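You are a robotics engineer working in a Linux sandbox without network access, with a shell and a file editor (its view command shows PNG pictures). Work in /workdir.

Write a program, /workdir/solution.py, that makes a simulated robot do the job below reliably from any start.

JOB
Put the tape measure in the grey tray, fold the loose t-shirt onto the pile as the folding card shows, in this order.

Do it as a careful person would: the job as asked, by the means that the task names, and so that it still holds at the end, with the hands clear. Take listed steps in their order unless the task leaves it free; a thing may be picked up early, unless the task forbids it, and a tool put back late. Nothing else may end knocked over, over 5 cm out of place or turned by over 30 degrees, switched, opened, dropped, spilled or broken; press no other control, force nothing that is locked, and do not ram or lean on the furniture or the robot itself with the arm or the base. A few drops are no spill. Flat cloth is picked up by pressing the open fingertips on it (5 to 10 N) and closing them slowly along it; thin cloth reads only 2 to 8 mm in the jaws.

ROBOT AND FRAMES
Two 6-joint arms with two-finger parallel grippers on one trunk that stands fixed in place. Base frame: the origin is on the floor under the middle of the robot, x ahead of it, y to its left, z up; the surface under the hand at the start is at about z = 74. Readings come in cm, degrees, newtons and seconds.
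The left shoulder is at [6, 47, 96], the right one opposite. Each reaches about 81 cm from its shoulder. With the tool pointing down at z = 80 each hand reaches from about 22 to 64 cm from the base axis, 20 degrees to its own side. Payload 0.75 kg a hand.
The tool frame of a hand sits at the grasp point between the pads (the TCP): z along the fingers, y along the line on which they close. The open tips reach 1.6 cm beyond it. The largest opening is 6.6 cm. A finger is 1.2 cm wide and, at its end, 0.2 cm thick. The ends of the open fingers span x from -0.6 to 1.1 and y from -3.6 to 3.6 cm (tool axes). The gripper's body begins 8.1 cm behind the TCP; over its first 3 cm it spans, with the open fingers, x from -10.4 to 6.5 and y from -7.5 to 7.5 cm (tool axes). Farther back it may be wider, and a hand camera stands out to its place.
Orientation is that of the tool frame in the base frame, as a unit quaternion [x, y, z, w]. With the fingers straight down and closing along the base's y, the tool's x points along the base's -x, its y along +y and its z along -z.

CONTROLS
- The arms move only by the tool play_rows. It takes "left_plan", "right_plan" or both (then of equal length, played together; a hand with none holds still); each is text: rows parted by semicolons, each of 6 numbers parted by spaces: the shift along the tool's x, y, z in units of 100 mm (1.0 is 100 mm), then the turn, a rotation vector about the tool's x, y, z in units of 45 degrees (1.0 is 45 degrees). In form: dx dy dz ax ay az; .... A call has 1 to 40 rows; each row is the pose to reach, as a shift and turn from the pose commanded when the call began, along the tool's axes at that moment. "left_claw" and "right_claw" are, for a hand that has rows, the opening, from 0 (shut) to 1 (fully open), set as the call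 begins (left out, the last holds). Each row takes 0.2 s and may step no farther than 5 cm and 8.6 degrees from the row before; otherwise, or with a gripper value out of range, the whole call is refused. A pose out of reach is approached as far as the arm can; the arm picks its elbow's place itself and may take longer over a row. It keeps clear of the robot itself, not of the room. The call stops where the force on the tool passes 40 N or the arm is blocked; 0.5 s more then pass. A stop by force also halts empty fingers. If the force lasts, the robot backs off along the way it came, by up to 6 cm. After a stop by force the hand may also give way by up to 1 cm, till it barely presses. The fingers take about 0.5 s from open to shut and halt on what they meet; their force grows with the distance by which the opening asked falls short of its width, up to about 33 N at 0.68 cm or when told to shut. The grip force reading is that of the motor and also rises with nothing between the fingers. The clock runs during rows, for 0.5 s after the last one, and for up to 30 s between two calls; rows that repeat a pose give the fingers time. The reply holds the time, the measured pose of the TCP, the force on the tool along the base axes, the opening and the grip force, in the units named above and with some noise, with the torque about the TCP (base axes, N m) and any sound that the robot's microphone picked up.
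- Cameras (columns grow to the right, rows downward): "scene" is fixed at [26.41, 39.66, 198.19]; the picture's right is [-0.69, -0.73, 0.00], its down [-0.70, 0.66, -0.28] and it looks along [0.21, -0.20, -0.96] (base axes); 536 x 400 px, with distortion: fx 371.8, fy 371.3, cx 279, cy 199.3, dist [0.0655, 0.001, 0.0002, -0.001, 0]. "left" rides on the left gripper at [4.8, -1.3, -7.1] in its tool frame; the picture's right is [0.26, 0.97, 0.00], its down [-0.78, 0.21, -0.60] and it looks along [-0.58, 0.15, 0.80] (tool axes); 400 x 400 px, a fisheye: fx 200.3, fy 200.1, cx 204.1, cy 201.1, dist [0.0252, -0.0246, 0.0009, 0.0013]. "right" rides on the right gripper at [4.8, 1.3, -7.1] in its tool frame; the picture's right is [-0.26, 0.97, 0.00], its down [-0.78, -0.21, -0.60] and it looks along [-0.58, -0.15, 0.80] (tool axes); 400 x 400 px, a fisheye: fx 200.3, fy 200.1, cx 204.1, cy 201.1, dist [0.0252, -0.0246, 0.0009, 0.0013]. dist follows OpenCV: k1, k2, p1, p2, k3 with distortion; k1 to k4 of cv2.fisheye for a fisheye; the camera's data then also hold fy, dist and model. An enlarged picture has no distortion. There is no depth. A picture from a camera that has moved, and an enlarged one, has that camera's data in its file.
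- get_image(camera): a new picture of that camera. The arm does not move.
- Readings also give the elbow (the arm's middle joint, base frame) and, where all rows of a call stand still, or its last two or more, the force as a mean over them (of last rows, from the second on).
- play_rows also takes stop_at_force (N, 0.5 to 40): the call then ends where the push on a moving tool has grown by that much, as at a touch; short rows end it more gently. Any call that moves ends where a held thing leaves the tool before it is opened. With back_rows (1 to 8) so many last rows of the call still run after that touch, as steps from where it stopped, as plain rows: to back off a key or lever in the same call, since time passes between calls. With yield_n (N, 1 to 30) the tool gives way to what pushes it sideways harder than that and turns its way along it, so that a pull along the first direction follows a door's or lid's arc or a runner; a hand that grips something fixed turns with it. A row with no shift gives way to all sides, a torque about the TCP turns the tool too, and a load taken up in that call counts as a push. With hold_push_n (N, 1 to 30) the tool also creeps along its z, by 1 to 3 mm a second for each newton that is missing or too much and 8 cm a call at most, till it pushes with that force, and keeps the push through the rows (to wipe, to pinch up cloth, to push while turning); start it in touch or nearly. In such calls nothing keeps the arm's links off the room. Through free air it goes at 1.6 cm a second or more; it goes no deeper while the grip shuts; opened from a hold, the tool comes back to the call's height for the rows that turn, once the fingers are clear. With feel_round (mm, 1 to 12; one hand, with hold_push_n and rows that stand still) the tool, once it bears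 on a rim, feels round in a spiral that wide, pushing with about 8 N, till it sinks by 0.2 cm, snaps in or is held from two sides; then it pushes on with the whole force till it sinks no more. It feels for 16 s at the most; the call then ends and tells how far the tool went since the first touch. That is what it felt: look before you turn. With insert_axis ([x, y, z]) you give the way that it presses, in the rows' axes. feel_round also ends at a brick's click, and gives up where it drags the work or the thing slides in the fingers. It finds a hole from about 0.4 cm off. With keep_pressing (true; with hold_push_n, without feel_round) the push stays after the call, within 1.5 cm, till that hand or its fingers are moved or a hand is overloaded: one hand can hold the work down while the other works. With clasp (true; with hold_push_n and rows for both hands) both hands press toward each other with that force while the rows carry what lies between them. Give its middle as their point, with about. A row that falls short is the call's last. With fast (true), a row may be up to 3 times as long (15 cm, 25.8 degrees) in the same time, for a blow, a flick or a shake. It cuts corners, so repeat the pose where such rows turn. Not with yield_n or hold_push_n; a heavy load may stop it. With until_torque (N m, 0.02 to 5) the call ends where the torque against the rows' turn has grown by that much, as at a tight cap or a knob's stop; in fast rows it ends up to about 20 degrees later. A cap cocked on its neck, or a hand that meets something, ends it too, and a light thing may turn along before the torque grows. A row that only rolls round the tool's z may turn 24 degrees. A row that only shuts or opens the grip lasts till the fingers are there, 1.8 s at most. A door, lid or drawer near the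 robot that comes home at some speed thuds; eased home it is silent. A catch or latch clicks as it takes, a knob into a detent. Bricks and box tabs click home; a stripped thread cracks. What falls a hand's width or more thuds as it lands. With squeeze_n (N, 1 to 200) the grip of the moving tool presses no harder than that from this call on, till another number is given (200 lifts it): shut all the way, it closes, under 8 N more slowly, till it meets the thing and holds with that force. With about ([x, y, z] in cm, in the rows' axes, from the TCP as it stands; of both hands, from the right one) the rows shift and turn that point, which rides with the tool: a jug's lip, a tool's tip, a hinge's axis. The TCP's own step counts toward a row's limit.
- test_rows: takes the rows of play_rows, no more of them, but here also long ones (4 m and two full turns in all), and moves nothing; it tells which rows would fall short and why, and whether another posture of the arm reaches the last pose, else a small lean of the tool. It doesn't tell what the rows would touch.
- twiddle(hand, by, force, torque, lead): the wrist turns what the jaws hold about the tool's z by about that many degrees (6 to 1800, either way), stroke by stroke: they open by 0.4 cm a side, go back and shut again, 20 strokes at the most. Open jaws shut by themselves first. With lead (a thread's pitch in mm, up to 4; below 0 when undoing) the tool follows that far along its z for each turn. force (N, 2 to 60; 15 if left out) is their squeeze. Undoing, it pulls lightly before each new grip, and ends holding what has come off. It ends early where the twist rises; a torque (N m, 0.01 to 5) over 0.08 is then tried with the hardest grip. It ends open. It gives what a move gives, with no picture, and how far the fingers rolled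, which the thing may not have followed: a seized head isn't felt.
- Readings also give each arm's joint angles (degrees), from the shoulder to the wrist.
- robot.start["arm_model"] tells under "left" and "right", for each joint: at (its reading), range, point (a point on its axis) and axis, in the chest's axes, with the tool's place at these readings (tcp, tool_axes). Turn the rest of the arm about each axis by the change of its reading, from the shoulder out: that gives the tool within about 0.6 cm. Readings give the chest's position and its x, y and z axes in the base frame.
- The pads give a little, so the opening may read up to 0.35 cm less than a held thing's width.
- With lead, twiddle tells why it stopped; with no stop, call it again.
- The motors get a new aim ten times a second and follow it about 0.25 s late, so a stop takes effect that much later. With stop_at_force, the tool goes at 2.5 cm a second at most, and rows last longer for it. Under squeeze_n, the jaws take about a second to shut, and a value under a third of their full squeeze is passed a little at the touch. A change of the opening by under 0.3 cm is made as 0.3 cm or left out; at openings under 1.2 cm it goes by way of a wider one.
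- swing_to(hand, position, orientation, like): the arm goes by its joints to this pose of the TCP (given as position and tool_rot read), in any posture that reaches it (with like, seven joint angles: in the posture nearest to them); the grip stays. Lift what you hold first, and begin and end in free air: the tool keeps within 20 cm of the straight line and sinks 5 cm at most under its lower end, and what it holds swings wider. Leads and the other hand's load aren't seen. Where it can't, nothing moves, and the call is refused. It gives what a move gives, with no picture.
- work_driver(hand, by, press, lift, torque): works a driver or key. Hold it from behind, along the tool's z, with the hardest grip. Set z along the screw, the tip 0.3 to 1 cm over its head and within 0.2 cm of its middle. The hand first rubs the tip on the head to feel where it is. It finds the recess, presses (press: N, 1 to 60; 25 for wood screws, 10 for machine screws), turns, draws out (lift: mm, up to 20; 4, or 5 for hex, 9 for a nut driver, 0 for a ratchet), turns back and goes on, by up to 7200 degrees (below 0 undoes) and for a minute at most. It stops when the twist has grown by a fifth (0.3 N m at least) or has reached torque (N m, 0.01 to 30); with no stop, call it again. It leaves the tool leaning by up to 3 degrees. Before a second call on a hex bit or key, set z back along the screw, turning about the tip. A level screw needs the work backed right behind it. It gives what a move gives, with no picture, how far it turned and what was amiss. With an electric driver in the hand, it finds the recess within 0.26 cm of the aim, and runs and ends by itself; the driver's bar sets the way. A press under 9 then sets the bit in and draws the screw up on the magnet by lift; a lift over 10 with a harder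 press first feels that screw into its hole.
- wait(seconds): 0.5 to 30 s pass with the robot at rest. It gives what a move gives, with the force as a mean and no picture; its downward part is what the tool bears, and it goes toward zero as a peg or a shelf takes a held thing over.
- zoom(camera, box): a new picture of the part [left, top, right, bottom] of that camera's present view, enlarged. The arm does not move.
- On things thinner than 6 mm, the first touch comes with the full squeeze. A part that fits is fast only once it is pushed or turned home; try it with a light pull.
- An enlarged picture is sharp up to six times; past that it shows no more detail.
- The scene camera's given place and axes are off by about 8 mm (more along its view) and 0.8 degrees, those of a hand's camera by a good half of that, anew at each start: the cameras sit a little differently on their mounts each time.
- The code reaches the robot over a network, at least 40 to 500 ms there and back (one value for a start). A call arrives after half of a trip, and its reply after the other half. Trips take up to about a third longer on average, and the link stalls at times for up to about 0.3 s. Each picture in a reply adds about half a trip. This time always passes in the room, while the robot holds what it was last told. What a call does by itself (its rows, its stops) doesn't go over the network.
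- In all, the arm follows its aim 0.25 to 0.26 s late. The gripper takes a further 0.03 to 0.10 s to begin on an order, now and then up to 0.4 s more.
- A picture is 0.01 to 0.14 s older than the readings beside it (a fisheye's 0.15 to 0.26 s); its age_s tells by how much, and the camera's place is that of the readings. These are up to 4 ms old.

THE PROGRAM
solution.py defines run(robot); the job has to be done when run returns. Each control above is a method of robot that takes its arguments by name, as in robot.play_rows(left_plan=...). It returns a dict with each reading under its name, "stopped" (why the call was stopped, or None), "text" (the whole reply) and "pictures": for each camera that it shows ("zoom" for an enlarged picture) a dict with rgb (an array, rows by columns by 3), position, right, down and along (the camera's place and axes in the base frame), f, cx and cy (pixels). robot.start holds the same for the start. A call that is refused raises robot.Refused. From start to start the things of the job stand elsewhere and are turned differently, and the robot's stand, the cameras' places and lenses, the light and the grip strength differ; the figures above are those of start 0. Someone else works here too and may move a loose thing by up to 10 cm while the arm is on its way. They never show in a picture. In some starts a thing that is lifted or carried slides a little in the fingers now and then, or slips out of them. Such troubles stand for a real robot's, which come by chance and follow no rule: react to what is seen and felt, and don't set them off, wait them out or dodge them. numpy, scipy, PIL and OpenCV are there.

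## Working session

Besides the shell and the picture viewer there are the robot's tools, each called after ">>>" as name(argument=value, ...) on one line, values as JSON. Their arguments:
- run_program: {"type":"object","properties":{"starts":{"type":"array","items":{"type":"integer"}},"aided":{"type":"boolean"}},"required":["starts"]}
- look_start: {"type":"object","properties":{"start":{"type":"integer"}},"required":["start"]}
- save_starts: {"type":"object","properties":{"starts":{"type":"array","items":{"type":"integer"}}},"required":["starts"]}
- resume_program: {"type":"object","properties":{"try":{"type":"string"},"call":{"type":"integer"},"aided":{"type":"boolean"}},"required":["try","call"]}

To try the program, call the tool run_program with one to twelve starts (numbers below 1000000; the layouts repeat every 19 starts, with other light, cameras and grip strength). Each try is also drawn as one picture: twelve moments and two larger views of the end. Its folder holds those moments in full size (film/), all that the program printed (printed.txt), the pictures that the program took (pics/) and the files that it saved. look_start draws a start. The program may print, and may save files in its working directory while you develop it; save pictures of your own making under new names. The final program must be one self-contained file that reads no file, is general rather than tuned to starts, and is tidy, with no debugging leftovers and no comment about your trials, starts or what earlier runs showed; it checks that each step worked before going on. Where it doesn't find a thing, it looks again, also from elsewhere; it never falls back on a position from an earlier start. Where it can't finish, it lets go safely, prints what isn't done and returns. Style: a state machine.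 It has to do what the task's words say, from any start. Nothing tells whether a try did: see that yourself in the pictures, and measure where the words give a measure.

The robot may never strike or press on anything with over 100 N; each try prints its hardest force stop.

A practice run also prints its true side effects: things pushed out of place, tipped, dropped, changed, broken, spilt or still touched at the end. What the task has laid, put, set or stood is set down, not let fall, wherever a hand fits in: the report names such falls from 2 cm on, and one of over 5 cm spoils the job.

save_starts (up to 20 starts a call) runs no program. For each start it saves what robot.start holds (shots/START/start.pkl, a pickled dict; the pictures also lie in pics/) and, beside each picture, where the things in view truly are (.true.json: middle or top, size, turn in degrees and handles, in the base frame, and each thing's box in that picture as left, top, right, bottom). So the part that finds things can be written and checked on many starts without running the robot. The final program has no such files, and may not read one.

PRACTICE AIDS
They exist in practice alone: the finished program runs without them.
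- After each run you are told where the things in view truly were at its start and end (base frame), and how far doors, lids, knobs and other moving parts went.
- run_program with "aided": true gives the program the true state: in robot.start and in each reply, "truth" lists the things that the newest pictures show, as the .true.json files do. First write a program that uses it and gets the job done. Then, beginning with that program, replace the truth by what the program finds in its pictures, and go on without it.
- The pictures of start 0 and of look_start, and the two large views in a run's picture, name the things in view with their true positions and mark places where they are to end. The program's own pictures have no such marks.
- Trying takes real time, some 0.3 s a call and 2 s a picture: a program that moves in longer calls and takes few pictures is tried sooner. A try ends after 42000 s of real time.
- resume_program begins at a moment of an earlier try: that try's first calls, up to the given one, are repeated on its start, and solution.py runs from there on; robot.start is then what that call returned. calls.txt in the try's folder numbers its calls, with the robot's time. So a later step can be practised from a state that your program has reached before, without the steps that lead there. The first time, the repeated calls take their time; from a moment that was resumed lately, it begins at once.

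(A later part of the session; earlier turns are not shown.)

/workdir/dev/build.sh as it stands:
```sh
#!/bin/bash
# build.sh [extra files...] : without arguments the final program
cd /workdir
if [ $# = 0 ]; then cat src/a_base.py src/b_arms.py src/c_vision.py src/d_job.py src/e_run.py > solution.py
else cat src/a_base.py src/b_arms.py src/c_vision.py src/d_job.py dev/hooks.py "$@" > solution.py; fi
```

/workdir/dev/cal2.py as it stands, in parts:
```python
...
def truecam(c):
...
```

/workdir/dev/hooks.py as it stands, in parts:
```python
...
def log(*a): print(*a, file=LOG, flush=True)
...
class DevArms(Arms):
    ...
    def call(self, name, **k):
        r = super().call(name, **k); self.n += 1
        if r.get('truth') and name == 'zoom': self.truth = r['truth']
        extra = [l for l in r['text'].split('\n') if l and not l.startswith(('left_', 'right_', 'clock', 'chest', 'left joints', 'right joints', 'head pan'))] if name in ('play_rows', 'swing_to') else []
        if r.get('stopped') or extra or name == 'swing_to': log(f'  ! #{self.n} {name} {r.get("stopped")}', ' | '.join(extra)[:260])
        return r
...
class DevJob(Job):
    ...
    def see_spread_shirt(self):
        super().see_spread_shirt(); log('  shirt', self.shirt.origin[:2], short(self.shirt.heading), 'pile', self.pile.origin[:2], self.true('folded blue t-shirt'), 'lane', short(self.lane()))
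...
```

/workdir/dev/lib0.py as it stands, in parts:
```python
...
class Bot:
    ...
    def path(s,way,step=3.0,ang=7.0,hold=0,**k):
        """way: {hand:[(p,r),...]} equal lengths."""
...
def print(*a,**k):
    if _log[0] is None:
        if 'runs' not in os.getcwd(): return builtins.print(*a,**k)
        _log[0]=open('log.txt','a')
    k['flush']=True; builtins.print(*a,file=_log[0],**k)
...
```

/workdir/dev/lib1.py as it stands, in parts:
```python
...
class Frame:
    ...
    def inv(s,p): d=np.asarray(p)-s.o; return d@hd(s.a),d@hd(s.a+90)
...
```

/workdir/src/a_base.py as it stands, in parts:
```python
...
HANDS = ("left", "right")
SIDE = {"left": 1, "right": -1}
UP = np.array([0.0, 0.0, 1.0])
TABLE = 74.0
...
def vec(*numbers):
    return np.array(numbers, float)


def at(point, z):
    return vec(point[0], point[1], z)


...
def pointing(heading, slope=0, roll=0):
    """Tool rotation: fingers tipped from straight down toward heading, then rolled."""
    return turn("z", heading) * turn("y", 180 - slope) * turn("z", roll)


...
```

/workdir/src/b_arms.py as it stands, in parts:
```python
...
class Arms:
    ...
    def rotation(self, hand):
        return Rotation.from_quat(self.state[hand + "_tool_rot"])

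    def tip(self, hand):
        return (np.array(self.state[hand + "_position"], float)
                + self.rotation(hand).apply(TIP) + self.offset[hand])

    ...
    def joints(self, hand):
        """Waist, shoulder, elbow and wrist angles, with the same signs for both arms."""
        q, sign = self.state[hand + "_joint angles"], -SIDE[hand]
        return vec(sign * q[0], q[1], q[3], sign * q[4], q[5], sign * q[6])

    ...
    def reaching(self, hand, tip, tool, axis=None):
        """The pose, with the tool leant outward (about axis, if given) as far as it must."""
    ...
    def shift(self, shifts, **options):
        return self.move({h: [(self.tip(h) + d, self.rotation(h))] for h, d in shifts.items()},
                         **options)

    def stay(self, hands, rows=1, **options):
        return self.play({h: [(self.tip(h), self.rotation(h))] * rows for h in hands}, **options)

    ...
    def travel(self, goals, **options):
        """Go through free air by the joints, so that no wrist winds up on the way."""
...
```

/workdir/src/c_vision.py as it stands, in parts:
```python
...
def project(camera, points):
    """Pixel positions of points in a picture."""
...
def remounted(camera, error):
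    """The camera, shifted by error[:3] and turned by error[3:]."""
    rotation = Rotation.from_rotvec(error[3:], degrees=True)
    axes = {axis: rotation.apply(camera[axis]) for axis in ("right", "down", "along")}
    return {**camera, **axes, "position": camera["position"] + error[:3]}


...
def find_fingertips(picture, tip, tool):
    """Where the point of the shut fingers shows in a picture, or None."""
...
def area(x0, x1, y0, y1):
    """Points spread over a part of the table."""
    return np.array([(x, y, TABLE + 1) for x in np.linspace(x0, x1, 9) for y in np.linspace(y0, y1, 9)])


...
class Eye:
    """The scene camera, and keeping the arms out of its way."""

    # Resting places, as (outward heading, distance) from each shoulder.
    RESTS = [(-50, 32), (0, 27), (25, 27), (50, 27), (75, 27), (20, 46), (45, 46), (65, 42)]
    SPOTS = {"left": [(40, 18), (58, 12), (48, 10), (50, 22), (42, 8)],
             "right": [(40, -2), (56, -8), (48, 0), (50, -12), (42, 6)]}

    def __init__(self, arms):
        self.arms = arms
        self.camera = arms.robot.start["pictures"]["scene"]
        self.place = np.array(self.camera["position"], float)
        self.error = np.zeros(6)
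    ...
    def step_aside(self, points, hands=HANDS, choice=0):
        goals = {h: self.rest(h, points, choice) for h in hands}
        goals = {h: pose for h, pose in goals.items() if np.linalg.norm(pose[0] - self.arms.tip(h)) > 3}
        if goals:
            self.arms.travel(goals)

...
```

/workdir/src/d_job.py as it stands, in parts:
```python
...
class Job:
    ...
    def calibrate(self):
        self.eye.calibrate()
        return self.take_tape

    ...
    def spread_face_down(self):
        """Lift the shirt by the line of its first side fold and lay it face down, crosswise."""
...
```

```bash
cd /workdir; cat dev/cal2.py dev/tvis.py dev/fake.py dev/v_fake.py dev/mont.py dev/tv.py; sed -n 1,60p dev/lib0.py
```

```text
import sys; sys.path.insert(0,'/workdir/dev')
from lib1 import *
from scipy.optimize import least_squares
from scipy import ndimage as ndi
HALF=[(0,16.65),(26.4,16.6),(24.9,20.3),(34.2,25.5),(41.2,14.4),(44.0,6.6),(45.3,5.4),(43.5,0)]
POLY=np.array(HALF+[(s,-t) for s,t in HALF[-2::-1]])
def dense(P,step=0.5):
    o=[]
    for a,b in zip(P,np.roll(P,-1,0)):
        n=max(1,int(np.linalg.norm(b-a)/step)); o+= [a+(b-a)*(i+.5)/n for i in range(n)]
    return np.array(o)
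def adj(c,x):
    c=dict(c); R=Rot.from_rotvec(x[3:],degrees=True); c['position']=np.array(c['position'])+x[:3]
    for k in('right','down','along'): c[k]=R.apply(c[k])
    return c
def blue(c):
    f=cv2.GaussianBlur(c['rgb'],(0,0),0.7).astype(float); return (f[...,2]-f[...,0])/(f.sum(2)+30)
def truecam(c):
    m=(blue(c)>0.09)&(c['rgb'].max(2)>60); m=ndi.binary_fill_holes(m)
    sd=ndi.distance_transform_edt(~m)-ndi.distance_transform_edt(m); sd-=0.5*np.sign(sd)
    f=Frame(V(26.04,6.65,0),6); P=np.array([f(s,t,0.3) for s,t in dense(POLY)])
    def res(x):
        uv=project(adj(c,x),P); return np.r_[ndi.map_coordinates(sd,uv[:,::-1].T,order=1,mode='nearest'),x/0.8*3]
    x=least_squares(res,np.zeros(6),loss='soft_l1',diff_step=None,x_scale=1).x
    x=least_squares(res,x,loss='cauchy').x
    return x,np.median(abs(res(x)))
def findtip(c,u0,d):
    g=c['rgb'].astype(float); dark=(g.max(2)<70)&(blue(c)<0.1); dark=ndi.binary_opening(dark,iterations=1)
    v,u=np.nonzero(dark); q=np.stack([u,v],1)-u0; k=np.linalg.norm(q,axis=1)<60
    if not k.any(): return None
    q=q[k]; a=q@d; t=q[a>a.max()-2].mean(0)
    near=q[np.linalg.norm(q-t,axis=1)<25]
    return t+u0,len(near)/(np.pi*625)
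if __name__=='__main__':
  for n in (0,2,5,6,7,11,15,16):
    d=pickle.load(open(f'runs/006_start{n}/data.pkl','rb'))
    x,e=truecam(d[0]['pic']); print(n,x,e)
    for h in B:
      for i,y in enumerate([y for y in d if y['kind']=='tip' and y['hand']==h]):
        r=Rot.from_quat(y['rot']); tip=y['pos']+r.apply(TIP); c=adj(y['pic'],x)
        u=project(c,tip); dd=u-project(c,tip-r.apply([0,0,3])); 
        if np.linalg.norm(dd)<30: continue
        dd/=np.linalg.norm(dd); t=findtip(c,u,dd)
        if t is None or t[1]>0.22: continue
        ray=c['along']+np.array(c['right'])*(t[0][0]-c['cx'])/c['f']+np.array(c['down'])*(t[0][1]-c['cy'])/c['f']
        p=c['position']+ray*(tip[2]-c['position'][2])/ray[2]
        print('   ',h[0],i,tip,'err at same z',(p-tip)[:2],round(t[1],2))
import sys,glob,pickle,json,time
sys.path.insert(0,'/workdir/dev')
exec(''.join(open(f'/workdir/src/{f}.py').read() for f in('a_base','b_arms','c_vision')))
np.set_printoptions(precision=2,suppress=True)
import cal2
for n in (0,2,5,6,7,11,15,16):
    d=pickle.load(open(f'runs/006_start{n}/data.pkl','rb')); p=d[0]['pic']; T={t['name']:t for t in d[0]['truth']}
    t0=time.time(); f=find_spread_shirt(p); tr=find_tray(p); tp=find_tape(p)
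    pl=find_block(p,4.2,300,800,[f.polygon(whole_shirt())] if f else [])
    print(n,'shirt',f and (f.origin[:2]-[26.04,6.65],round(f.heading,1)),'tape',tp is not None and tp[:2]-T['tape measure']['centre'][:2],'tray',tr and (tr.origin[:2]-T['grey tray']['centre'][:2],round(wrap(2*(tr.heading-T['grey tray']['yaw']))/2)),
      'pile',pl and (pl[0].origin[:2]-T['folded blue t-shirt']['centre'][:2],round(wrap(2*(pl[0].heading-T['folded blue t-shirt']['yaw']-90))/2),pl[1]),round(time.time()-t0,1))
    for y in [y for y in d if y['kind']=='tip']:
        r=Rotation.from_quat(y['rot']); tip=y['pos']+r.apply(TIP); q=find_fingertips(y['pic'],tip,r)
        print('  ',y['hand'][0],None if q is None else (q-project(y['pic'],tip)).round(),end='')
    print()
"""Kinematic stand-in that runs solution.py without physics, to catch errors and joint-limit trouble."""
import sys,os,pickle,copy,importlib.util,numpy as np
sys.path.insert(0,'/workdir/dev')
import lib0
from lib0 import Rot,ik
class Fake:
    class Refused(Exception): pass
    def __init__(s,n):
        s.start=pickle.load(open(f'/workdir/shots/{n%19}/start.pkl','rb')); s.cur=dict(s.start); s.n=0
        import json; import glob; s.cur['truth']=[t for f in sorted(glob.glob(f'/workdir/shots/{n%19}/pics/*.true.json'))[::-1]+['/workdir/shots/5/pics/000_scene.true.json','/workdir/shots/0/pics/000_scene.true.json'] for t in json.load(open(f))['things']]
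    def play_rows(s,**k):
        s.n+=1; c=dict(s.cur); c["pictures"]={}; c["text"]=""; N=set()
        for h in('left','right'):
            if h+'_claw' in k: c[h+'_gripper_width']=max(0.3,k[h+'_claw']*6.6)
            if h+'_plan' not in k: continue
            rows=np.array([[float(x) for x in r.split()] for r in k[h+'_plan'].split(';')]); N.add(len(rows)); assert len(rows)<=40
            p0=np.array(c[h+'_position']); r0=Rot.from_quat(c[h+'_tool_rot']); pp,rp=p0,r0; f=3 if k.get('fast') else 1; jr=c[h+'_joint angles']; m=-1 if h=='left' else 1; qp=np.array([m*jr[0],jr[1],jr[3],m*jr[4],jr[5],m*jr[6]]); warn=set()
            for i,row in enumerate(rows):
                p=p0+r0.apply(row[:3]*10); r=r0*Rot.from_rotvec(row[3:]*45,degrees=True)
                assert np.linalg.norm(p-pp)<=5*f+1e-6,('step',s.n,h,np.linalg.norm(p-pp)); assert np.degrees((rp.inv()*r).magnitude())<=8.6*f+1e-6,('turn',s.n,h)
                for u in(.25,.5,.75,1):
                    q=ik(h,pp+(p-pp)*u,rp*Rot.from_rotvec((rp.inv()*r).as_rotvec()*u))
                    if q is None: warn.add('far'); continue
                    alt=[q.copy(),q*[1,1,1,1,-1,1]+[0,0,0,180,0,180]]
                    for a in alt:
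                        for j in(3,5): a[j]=qp[j]+(a[j]-qp[j]+180)%360-180
                    q=min(alt,key=lambda a:np.abs(a-qp).sum())
                    if q[1]>70: warn.add('shoulder')
                    if q[4]>126 or q[4]<-105: warn.add('pitch')
                    if abs(q[3]-qp[3])>10: warn.add('singular')
                    if abs(q[3])>168: warn.add('roll1')
                    if abs(q[5])>168: warn.add('roll2')
                    qp=q
                pp,rp=p,r
            m=-1 if h=='left' else 1; c[h+'_joint angles']=[m*qp[0],qp[1],0,qp[2],m*qp[3],qp[4],m*qp[5]]
            if warn: sys.stderr.write(f'call {s.n} {h} {warn} end {pp.round(1)} q {qp.round()}\n')
            c[h+'_position']=list(pp); c[h+'_tool_rot']=list(rp.as_quat())
        assert len(N)==1; c['clock']=round(c['clock']+0.2*N.pop()+0.7,1); s.cur=c; return c
    def get_image(s,camera): s.n+=1; return dict(s.cur,pictures={camera:s.start['pictures'][camera]})
    def zoom(s,camera,box): s.n+=1; return dict(s.cur,pictures={'zoom':s.start['pictures'][camera]})
    def swing_to(s,hand,position,orientation,like):
        s.n+=1; sys.stderr.write(f'call {s.n} swing {hand}\n'); s.cur=dict(s.cur); s.cur.update({hand+'_position':position,hand+'_tool_rot':orientation,hand+'_joint angles':like}); return s.cur
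    def wait(s,seconds): s.n+=1; return s.cur
    def test_rows(s,**k): return dict(s.cur)
if __name__=='__main__':
    for n in map(int,sys.argv[1:]):
        os.makedirs(f'/tmp/fake/runs_start{n}',exist_ok=True); os.chdir(f'/tmp/fake/runs_start{n}'); lib0._log[0]=open('log.txt','w')
        sp=importlib.util.spec_from_file_location('sol','/workdir/solution.py'); m=importlib.util.module_from_spec(sp); sp.loader.exec_module(m)
        f=Fake(n); sys.stderr.write(f'--- {n}\n'); m.run(f); sys.stderr.write(f'    clock {f.cur["clock"]}\n')
class FakeJob(Ghost):
    def calibrate(self):
        for h in HANDS:
            for sp in self.eye.SPOTS[h][:2]: self.arms.travel({h: self.eye.showing(h, at(sp, TABLE + 10))}, opening=0)
            self.eye.step_aside(area(35, 62, -15, 25), [h])
        return self.spread_face_down
    def see_spread_shirt(self):
        import json
        T = {t['name']: t for n in (0, 5, START % 19) for t in json.load(open(f'/workdir/shots/{n}/pics/000_scene.true.json'))['things']}
        self.eye.step_aside(area(22, 74, -18, 62))
        self.shirt = Frame(vec(26.04, 6.65), 6); p = T['folded blue t-shirt']; self.pile = Frame(p['centre'], p['yaw'] + 90); p = T['grey tray']; self.tray = Frame(p['centre'], p['yaw'])
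    def see_cloth(self, *a):
        self.eye.step_aside(area(25, 68, -18, 32)); return super().see_cloth(*a)
def make(robot): return FakeJob(robot)
import sys,cv2,numpy as np,glob,os
def mont(files,out,cols=3,h=400):
    ims=[]
    for f in files:
        im=cv2.imread(f); s=min(h/im.shape[0],h*1.34/im.shape[1]); im=cv2.resize(im,None,fx=s,fy=s,interpolation=cv2.INTER_AREA if s<1 else cv2.INTER_CUBIC)
        c=np.zeros((h,int(h*1.34)+1,3),np.uint8); c[:im.shape[0],:im.shape[1]]=im[:h,:c.shape[1]]
        p=f.split('/'); cv2.putText(c,(p[1] if len(p)>2 else '')[:14]+' '+p[-1][:-4],(3,14),0,0.5,(0,0,255),1); ims.append(c)
    while len(ims)%cols: ims.append(np.zeros_like(ims[0]))
    cv2.imwrite(out,np.vstack([np.hstack(ims[i:i+cols]) for i in range(0,len(ims),cols)]))
if __name__=='__main__':
    a=sys.argv[1:]; cols=3; h=400
    while a[0].startswith('-'):
        if a[0]=='-c': cols=int(a[1])
        if a[0]=='-h': h=int(a[1])
        a=a[2:]
    mont(a,'/tmp/m.png',cols,h)
import sys,glob; sys.path.insert(0,'/workdir/dev')
from cal2 import *
rows=[]
for tag,z in (('fold1',74.6),('fold2',75),('along',75),('fold3',76)):
    ims=[]
    for n in (0,5,6,8,10,12):
        s=pickle.load(open(f'runs/007_start{n}/v01_start.pkl','rb')); x,e=truecam(s['pic'])
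        g=glob.glob(f'runs/007_start{n}/v*_{tag}.pkl')
        if not g: ims.append(np.zeros((280,280,3),np.uint8)); continue
        d=pickle.load(open(g[0],'rb'))
        im=topview(adj(d['pic'],x),z,20,76,-20,36,5); t=[t for t in d['truth'] if t['name']=='blue t-shirt'][0]
        for p in t['corners']: cv2.circle(im,(int((36-p[1])*5),int((76-p[0])*5)),2,(0,255,0),-1)
        cv2.putText(im,f"{n} {tag} {t['top_z']}",(20,12),0,.45,(0,0,0)); ims.append(im)
    rows.append(np.hstack(ims))
cv2.imwrite('/tmp/m.png',np.vstack(rows))
import numpy as np, cv2, time, pickle, os
from scipy.spatial.transform import Rotation as Rot, Slerp
np.set_printoptions(precision=2, suppress=True, linewidth=200)
SH={'left':np.array([6,47,96.]),'right':np.array([6,-47,96.])}
DOWN=Rot.from_quat([0,1,0,0])
def ori(yaw=0,tilt=0,lean=0):
    # yaw about base z; tilt: fingers point toward heading; lean: fingers point to the left of heading
    return Rot.from_euler('z',yaw,degrees=True)*Rot.from_euler('y',-tilt,degrees=True)*Rot.from_euler('x',lean,degrees=True)*DOWN
class Bot:
    def __init__(s,robot):
        s.r=robot; s.last=robot.start; s.n=0
    def pos(s,h): return np.array(s.last[h+'_position'],float)
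    def rot(s,h): return Rot.from_quat(s.last[h+'_tool_rot'])
    def call(s,name,**k):
        t=time.time()
        r=getattr(s.r,name)(**k); s.n+=1
        if 'left_position' in r: s.last=r
        s.dt=time.time()-t
        return r
    def show(s,tag=''):
        L=s.last
        o=f"#{s.n} {tag} t={L['clock']} real={s.dt:.1f} stop={L['stopped']}"
        for h in('left','right'):
            o+=f"\n    {h[0]} p={s.pos(h)} z={s.rot(h).apply([0,0,1])} F={L[h+'_contact_force']} w={L[h+'_gripper_width']} g={L[h+'_finger_force']}"
        print(o)
    def rows(s,h,poses):
        p0,r0=s.pos(h),s.rot(h); inv=r0.inv()
        return '; '.join(' '.join(f'{v:.4f}' for v in np.r_[inv.apply(p-p0)/10,(inv*r).as_rotvec(degrees=True)/45]) for p,r in poses)
    def path(s,way,step=3.0,ang=7.0,hold=0,**k):
        """way: {hand:[(p,r),...]} equal lengths."""
        hands=list(way); cur={h:(s.pos(h),s.rot(h)) for h in hands}; out={h:[] for h in hands}
        for i in range(len(way[hands[0]])):
            n=1; tg={}
            for h in hands:
                p,r=way[h][i]; p=np.array(p,float); r=cur[h][1] if r is None else r; tg[h]=(p,r)
                n=max(n,int(np.ceil(np.linalg.norm(p-cur[h][0])/step)),int(np.ceil(np.degrees((cur[h][1].inv()*r).magnitude())/ang)))
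            for h in hands:
                p,r=tg[h]; p0,r0=cur[h]; rv=(r0.inv()*r).as_rotvec()
                for j in range(1,n+1): out[h].append((p0+(p-p0)*j/n,r0*Rot.from_rotvec(rv*j/n)))
                cur[h]=tg[h]
        for h in hands: out[h]+= [out[h][-1]]*hold
        N=len(out[hands[0]]); base={h:(s.pos(h),s.rot(h)) for h in hands}
        for a in range(0,N,40):
            kk=dict(k)
            for h in hands:
                p0,r0=base[h]; inv=r0.inv()
                kk[h+'_plan']='; '.join(' '.join(f'{v:.4f}' for v in np.r_[inv.apply(p-p0)/10,(inv*r).as_rotvec(degrees=True)/45]) for p,r in out[h][a:a+40])
                base[h]=out[h][a:a+40][-1]
            r=s.call('play_rows',**kk)
            if r['stopped']: break
        return r
    def go(s,h,p,r=None,claw=None,**k):
        if claw is not None: k[h+'_claw']=claw
        return s.path({h:[(p,r)]},**k)
    def still(s,hands,n=1,claw=None,**k):
        if isinstance(hands,str): hands=[hands]
        for h in hands:
            k[h+'_plan']='; '.join(['0 0 0 0 0 0']*n)
            if claw is not None: k[h+'_claw']=claw
        return s.call('play_rows',**k)
```

```bash
cd /workdir; python3 dev/mont.py -c 3 -h 400 runs/009_start22/v07*.png runs/009_start22/v08*.png runs/009_start22/v09*.png runs/009_start27/v0[1-5]*.png runs/009_start23/v05*.png
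```

```text
(no output)
```

View /tmp/m.png

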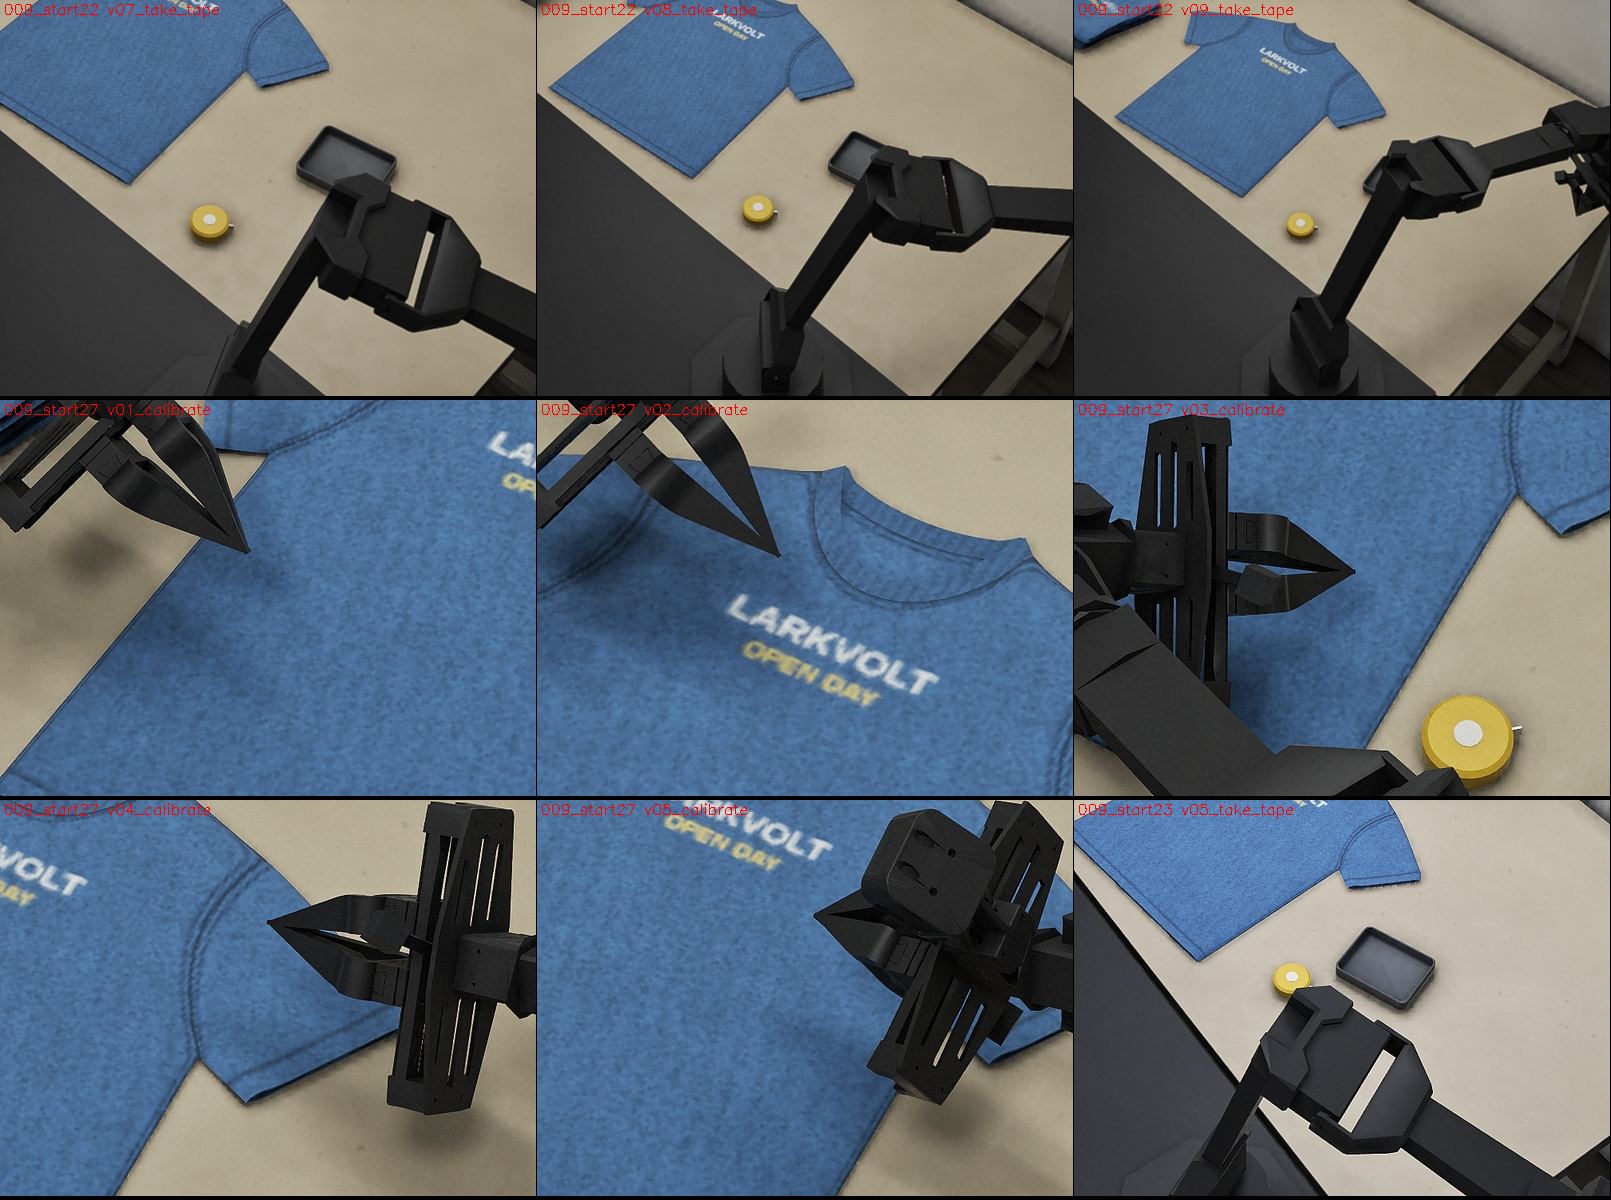

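```bash
cd /workdir; cat > dev/cal3.py <<'E'
import sys,glob,pickle,re
sys.path.insert(0,'/workdir/dev')
import cal2
exec(''.join(open(f'/workdir/src/{f}.py').read() for f in('a_base','b_arms','c_vision')))
np.set_printoptions(precision=1,suppress=True,linewidth=200)
def raw(d):
    p=dict(d['pic']); e=d['error']; R=Rotation.from_rotvec(e[3:],degrees=True).inv()
    p['position']=p['position']-e[:3]
    for k in('right','down','along'): p[k]=R.apply(p[k])
    return p
def onplane(c,px,z):
    ray=c['along']+np.array(c['right'])*(px[0]-c['cx'])/c['f']+np.array(c['down'])*(px[1]-c['cy'])/c['f']
    return c['position']+ray*(z-c['position'][2])/ray[2],ray/np.linalg.norm(ray)
for n in range(19,31):
    g=sorted(glob.glob(f'runs/009_start{n}/v*spread_face_down.pkl'))
    if not g: continue
    d=pickle.load(open(g[0],'rb')); x,e=cal2.truecam(raw(d))
    L=open(f'runs/009_start{n}/log.txt').read()
    m=re.search(r'centre=\[([-\d.]+),([-\d.]+).*\n(?:.*\n)*?.*near \[ *([-\d.]+) +([-\d.]+)',L); t=np.array(m.groups(),float)
    raw_err=[onplane(raw(d),project(remounted(raw(d),x),vec(*p,74.3)),74.3)[0][:2]-p for p in((45,5),)][0]
    cal_err=[onplane(d['pic'],project(remounted(raw(d),x),vec(*p,74.3)),74.3)[0][:2]-p for p in((45,5),)][0]
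    print(n,'cam',raw(d)['position'].round(),'raw err',raw_err,'cal err',cal_err,'tape true-near',t[:2]-t[2:])
    for f in sorted(glob.glob(f'runs/009_start{n}/v*calibrate.pkl')):
        d=pickle.load(open(f,'rb')); h=min(HANDS,key=lambda h:d['tips'][h][2]); tip=d['tips'][h]; tool=Rotation.from_quat(d['rots'][h])
        px=find_fingertips(d['pic'],tip,tool)
        if px is None: continue
        p,ray=onplane(remounted(d['pic'],x),px,tip[2])
        print('    ',h[0],tip,'true-read',(p-tip)[:2],'in tool',tool.inv().apply(p-tip),'ray in tool',tool.inv().apply(ray),'fingers',tool.apply(UP))
E
python3 dev/cal3.py
```

```text
19 cam [  0. -37. 179.] raw err [-0.9  0.5] cal err [-0.6 -1.5] tape true-near [-0.3  0.9]
     l [40.  17.5 82.4] true-read [0.9 1.2] in tool [-0.9 -0.5 -1. ] ray in tool [-1.   0.2 -0. ] fingers [-0.  -0.9 -0.5]
     l [57.7 12.3 81.5] true-read [1.6 1.4] in tool [-1.4 -1.  -1.2] ray in tool [-1.  0.  0.] fingers [-0.  -0.9 -0.5]
     r [40.  -2.4 81.6] true-read [0.2 1.6] in tool [-1.  -1.1 -0.6] ray in tool [-0.8 -0.1  0.6] fingers [ 0.8 -0.4 -0.5]
     r [56. -8. 82.] true-read [-1.5  0.7] in tool [ 1.1 -1.2  0.6] ray in tool [-0.8  0.1  0.6] fingers [-0.   0.9 -0.5]
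     r [47.9  0.1 81.8] true-read [-0.1  2. ] in tool [ 1.2  1.5 -0.5] ray in tool [0.7 0.1 0.7] fingers [ 0.8 -0.2 -0.5]
20 cam [ 16.  36. 192.] raw err [-0.1 -1.5] cal err [0.1 0.8] tape true-near [-0.4  0. ]
     l [40.2 17.9 82.4] true-read [-0.4 -0.7] in tool [-0.4  0.  -0.6] ray in tool [-0.8 -0.2  0.5] fingers [ 0.6  0.6 -0.5]
     l [57.8 11.8 81.7] true-read [-0.2 -1.2] in tool [ 0.8 -0.6 -0.7] ray in tool [0.8 0.  0.6] fingers [ 0.7  0.4 -0.5]
     r [39.8 -1.8 82.5] true-read [ 0.3 -0.4] in tool [ 0.2 -0.3 -0.4] ray in tool [ 1.  -0.2  0.2] fingers [-0.   0.9 -0.5]
     r [55.8 -7.9 81.8] true-read [ 0.4 -0.5] in tool [ 0.4 -0.3 -0.4] ray in tool [1.  0.2 0.1] fingers [-0.   0.9 -0.5]
21 cam [ -1. -95. 163.] raw err [-0.9  0.4] cal err [-0.3 -0.1] tape true-near [-0.2 -0.2]
     l [40.  17.6 82.4] true-read [0.2 0.3] in tool [-0.2 -0.2 -0.1] ray in tool [-1.  -0.2 -0.2] fingers [ 0.4 -0.8 -0.5]
     l [57.9 12.4 81.7] true-read [0.4 0. ] in tool [-0.2 -0.3  0.2] ray in tool [-1.   0.1  0.1] fingers [ 0.6 -0.6 -0.5]
     r [40.1 -2.4 80.7] true-read [0.4 0.4] in tool [-0.4 -0.3  0.1] ray in tool [-1.   0.1  0.2] fingers [ 0.7 -0.4 -0.5]
     r [55.8 -8.1 81.8] true-read [0.6 0.2] in tool [-0.3 -0.4  0.4] ray in tool [-0.9  0.1  0.4] fingers [ 0.8 -0.4 -0.5]
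24 cam [ 27.  56. 189.] raw err [ 0.2 -0.2] cal err [ 0.9 -0.4] tape true-near [0.1 0.2]
     l [40.  18.  82.4] true-read [-0.5  0.2] in tool [ 0.1 -0.4 -0.2] ray in tool [-0.9 -0.2  0.3] fingers [ 0.6  0.6 -0.5]
     l [57.9 11.9 81.8] true-read [-0.2 -0.1] in tool [ 0.1  0.  -0.2] ray in tool [ 0.9 -0.   0.5] fingers [ 0.7  0.4 -0.5]
     r [39.8 -2.1 82.3] true-read [-1.4  0.3] in tool [-0.1  1.4  0.2] ray in tool [ 1.  -0.1  0. ] fingers [-0.   0.9 -0.5]
     r [55.8 -7.9 82. ] true-read [-1.2  0.8] in tool [-0.9  1.   0.4] ray in tool [1.  0.2 0.1] fingers [ 0.2  0.8 -0.5]
25 cam [ -1. -57. 206.] raw err [-2.2 -0.3] cal err [-0.9 -0.3] tape true-near [0.1 0.2]
     l [39.6 17.8 82.4] true-read [1.1 1.4] in tool [-1.2 -1.  -0.9] ray in tool [-1.   0.1  0. ] fingers [ 0.2 -0.8 -0.5]
     l [58.  12.  81.8] true-read [1.7 1.5] in tool [-1.5 -1.1 -1.3] ray in tool [-1.   0.1  0. ] fingers [-0.  -0.9 -0.5]
     r [39.9 -2.4 81.4] true-read [ 0.6 -1. ] in tool [0.7 0.3 0.9] ray in tool [-0.9 -0.1  0.5] fingers [ 0.8 -0.4 -0.5]
     r [56.2 -8.  82.3] true-read [ 0.7 -1.2] in tool [0.9 0.3 1. ] ray in tool [-0.8 -0.1  0.6] fingers [ 0.8 -0.4 -0.5]
26 cam [ -5. -30. 174.] raw err [-0.9 -0.2] cal err [-0.6  0.1] tape true-near [-0.2  0.3]
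     l [39.9 17.8 82.4] true-read [0.5 0.5] in tool [-0.5 -0.3 -0.5] ray in tool [-1.   0.1  0. ] fingers [-0.  -0.9 -0.5]
     l [57.9 12.3 81.6] true-read [1.  0.5] in tool [-0.7 -0.7 -0.5] ray in tool [-1.  -0.   0.1] fingers [-0.  -0.9 -0.5]
     r [40.2 -2.6 81.5] true-read [ 0.4 -1. ] in tool [0.6 0.4 0.7] ray in tool [-0.8 -0.1  0.6] fingers [ 0.8 -0.4 -0.5]
     r [55.8 -7.8 81.8] true-read [1.2 0.1] in tool [-0.6  1.1  0.1] ray in tool [-0.8  0.2  0.6] fingers [-0.   0.9 -0.5]
28 cam [ -4. -32. 172.] raw err [-1.7 -1.7] cal err [-0.8  0.2] tape true-near [ 0.  -0.3]
     l [40.  17.9 82.4] true-read [0.8 0.4] in tool [-0.6 -0.6 -0.4] ray in tool [-1.   0.1  0. ] fingers [ 0.  -0.9 -0.5]
     l [57.8 12.2 81.7] true-read [0.8 0.4] in tool [-0.6 -0.6 -0.3] ray in tool [-1.  -0.   0.1] fingers [-0.  -0.9 -0.5]
     r [40.2 -2.1 81. ] true-read [ 0.4 -1.1] in tool [0.7 0.4 0.8] ray in tool [-0.8 -0.1  0.6] fingers [ 0.8 -0.4 -0.5]
     r [56.5 -7.9 82.5] true-read [ 1.5 -0.2] in tool [ 0.8 -1.2 -0.2] ray in tool [ 0.8 -0.2  0.6] fingers [-0.   0.9 -0.5]
29 cam [  1. -30. 176.] raw err [ 1.4 -0.1] cal err [-1.6 -0.9] tape true-near [-0.1  0.5]
     l [39.8 17.8 82.5] true-read [2.9 1.6] in tool [-2.1 -2.1 -1.4] ray in tool [-1.   0.1  0. ] fingers [-0.  -0.9 -0.5]
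     l [58.2 12.1 81.5] true-read [2.9 2. ] in tool [-2.3 -2.1 -1.7] ray in tool [-1.  -0.   0.1] fingers [-0.  -0.9 -0.5]
     r [40.6 -2.5 81.5] true-read [ 0.  -0.5] in tool [0.3 0.3 0.2] ray in tool [-0.8 -0.   0.6] fingers [ 0.7 -0.4 -0.5]
     r [55.8 -7.9 81.9] true-read [0.6 0.4] in tool [-0.2  0.6  0.3] ray in tool [-0.8  0.1  0.6] fingers [-0.   0.9 -0.5]
30 cam [ -3. -44. 168.] raw err [ 0.5 -0.5] cal err [0.3 0.7] tape true-near [0.3 0.3]
     l [57.3 12.2 81.8] true-read [-0.9 -0.6] in tool [0.7 0.7 0.5] ray in tool [-1. -0. -0.] fingers [-0.  -0.9 -0.5]
     l [48.4 10.2 81.9] true-read [-1.1 -0.5] in tool [0.8 0.8 0.4] ray in tool [-1.   0.1 -0. ] fingers [ 0.  -0.9 -0.5]
     r [39.9 -2.4 81.7] true-read [ 0.7 -0.7] in tool [0.5 0.  0.8] ray in tool [-0.8 -0.2  0.5] fingers [ 0.8 -0.4 -0.5]
     r [55.8 -8.  81. ] true-read [ 0.4 -1.2] in tool [ 1.  -0.   0.8] ray in tool [-0.7  0.2  0.7] fingers [ 0.8 -0.4 -0.5]
```

```bash
cd /workdir; python3 - <<'E'
import re
s=open('dev/hooks.py').read()
s=s.replace("'left joints', 'right joints', 'head pan'))","'left joints', 'right joints', 'head pan', 'stops so far'))")
open('dev/hooks.py','w').write(s)
s=open('src/c_vision.py').read()
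s=s.replace("RESTS = [(-50, 32), (0, 27), (25, 27), (50, 27), (75, 27), (20, 46), (45, 46), (65, 42)]","RESTS = [(-50, 32), (0, 27), (25, 27), (50, 27), (75, 27), (20, 46), (35, 44)]")
open('src/c_vision.py','w').write(s)
E
grep -m3 "stops so far" runs/009_start24/log.txt | cut -c1-300; grep -n "#4[2-9]" runs/009_start24/log.txt | cut -c1-400; sed -n 40,50p runs/009_start24/calls.txt | cut -c1-250
cat > dev/v_cal.py <<'E'
class C(DevJob):
    def snap(self, h, tag):
        r = self.arms.call('get_image', camera=h); a = self.arms
        self.data.append(dict(hand=h, tag=tag, pic=r['pictures'][h], truth=r.get('truth'), tip=a.tip(h), rot=a.rotation(h).as_quat(), q=a.joints(h), F=a.state[h + '_contact_force']))
    def run(self):
        a = self.arms; self.data = []
        for h in HANDS: self.snap(h, 'start')
        self.see_spread_shirt()
        for tip, hd in (((38, -22, 100), 0), ((36, -20, 96), 50), ((34, -28, 96), -40)):
            a.travel({'right': (vec(*tip), pointing(hd))}); self.snap('right', 'survey')
        T = {t['name']: t for d in self.data for t in d['truth']}
        for name, z in (('grey tray', 7), ('tape measure', 3)):
            a.travel({'right': a.reaching('right', at(T[name]['centre'], TABLE + z + 5), pointing(30))}); a.shift({'right': -5 * UP}, step=2); self.snap('right', name)
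        for h in HANDS:
            self.eye.step_aside(area(22, 74, -18, 40), [k for k in HANDS if k != h])
            s = SIDE[h]
            for x, y, hd, sl, ro in ((38, 8, 0, 0, 0), (38, 8, -60, 0, 0), (55, 8, -60, 10, 0), (45, 10, -120, 0, 0), (45, 10, 40, 0, 0), (36, 10, -40, 45, 0), (36, 10, -40, 45, 90), (36, 10, -40, 45, -90),
                                     (45, 12, -90, 45, -90), (45, 12, -90, 45, 0), (45, 12, -90, 45, 90), (58, 12, -80, 45, 90), (58, 12, -80, 45, -90), (40, 12, -90, 65, -90), (40, 12, -90, 65, 90), (38, 8, 0, 0, 0)):
                try:
                    a.travel({h: (vec(x, 9 + s * y, TABLE + 17), pointing(hd * s, sl, ro * s))}); a.shift({h: -3 * UP}, step=1.5); a.stay([h], 2)
                    self.snap(h, 'cal')
                except Exception as e: log('skip', h, x, y, hd, sl, ro, repr(e)[:150])
        pickle.dump(self.data, open('data.pkl', 'wb'))
def make(robot): return C(robot)
E
dev/build.sh dev/v_cal.py; python3 dev/fake.py 0; tail -5 /tmp/fake/runs_start0/log.txt
```

```text
  ! #45 play_rows stopped in row 2 (left hand): the force on the tool passed its limit at 51 N (the readings are from after the stop); the commanded pose is now the measured one stops so far: 1, the hardest at 51 N | stopped in row 2 (left hand): the force on the tool passed its limit at 51 N (the r
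  ! #46 swing_to None stops so far: 1, the hardest at 51 N
  ! #47 swing_to None stops so far: 1, the hardest at 51 N
17:== spread_face_down #42 t=55.2 real=117
19:  ! #45 play_rows stopped in row 2 (left hand): the force on the tool passed its limit at 51 N (the readings are from after the stop); the commanded pose is now the measured one stops so far: 1, the hardest at 51 N | stopped in row 2 (left hand): the force on the tool passed its limit at 51 N (the readings are from after the stop); the commanded pose is now the measured one
20:  ! #46 swing_to None stops so far: 1, the hardest at 51 N
21:  ! #47 swing_to None stops so far: 1, the hardest at 51 N
22:  ! #48 play_rows None stops so far: 1, the hardest at 51 N
23:  ! #49 play_rows None stops so far: 1, the hardest at 51 N
40 52.5 s play_rows
41 55.2 s play_rows
42 55.3 s zoom
43 57.3 s play_rows
44 57.4 s zoom
45 58.7 s play_rows
46 61.2 s swing_to
47 63.9 s swing_to
48 65.3 s play_rows
49 66.3 s play_rows
50 67.7 s play_rows
    tray = self.tray.polygon(rectangle(*TRAY_SIZE))[:, 1].max()
           ^^^^^^^^^^^^^^^^^
AttributeError: 'NoneType' object has no attribute 'polygon'

end 3.5 0--- 0
    clock 3.5
```

```bash
cd /workdir; python3 - <<'E'
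import pickle,glob,numpy as np
for f in sorted(glob.glob('runs/009_start24/v*spread*.pkl')):
    d=pickle.load(open(f,'rb')); print(f,d['tips'])
E
sed -i 's/        self.see_spread_shirt()/        Job.see_spread_shirt(self)/' dev/v_cal.py; dev/build.sh dev/v_cal.py; python3 dev/fake.py 0; tail -5 /tmp/fake/runs_start0/log.txt
```

```text
runs/009_start24/v08_spread_face_down.pkl {'left': array([28.18065504, 82.42313292, 95.06063967]), 'right': array([ 49.06029319, -62.70465222,  95.56080041])}
end 180.6 1--- 0
call 47 left {'roll2'} end [35.1 19.7 89.1] q [ -45.    0.  139.  140.    5. -233.]
call 48 left {'roll2'} end [35.1 19.7 89.1] q [ -45.    0.  139.  140.    5. -233.]
call 50 left {'roll2'} end [45.  22.1 92.1] q [-15.  19. 104. -54.  57.  16.]
call 62 left {'roll2'} end [57.8 22.1 92.1] q [-13.  36.  75. -49.  60. 180.]
call 63 left {'roll2'} end [57.8 22.1 89.1] q [-13.  38.  76. -51.  57. 183.]
call 64 left {'roll2'} end [57.8 22.1 89.1] q [-13.  38.  76. -51.  57. 183.]
call 66 left {'roll2'} end [57.8 22.1 92.1] q [-13.  36.  75. -49.  60.  -0.]
call 123 right {'roll2'} end [45.  -4.1 92.1] q [  36.   32.   82.   50.   48. -172.]
call 124 right {'roll2'} end [45.  -4.1 89.1] q [  36.   34.   83.   53.   45. -177.]
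call 125 right {'roll2'} end [45.  -4.1 89.1] q [  36.   34.   83.   53.   45. -177.]
call 127 right {'roll2'} end [57.8 -4.1 92.1] q [  30.   52.   44.   40.   58. -154.]
    clock 180.6
```

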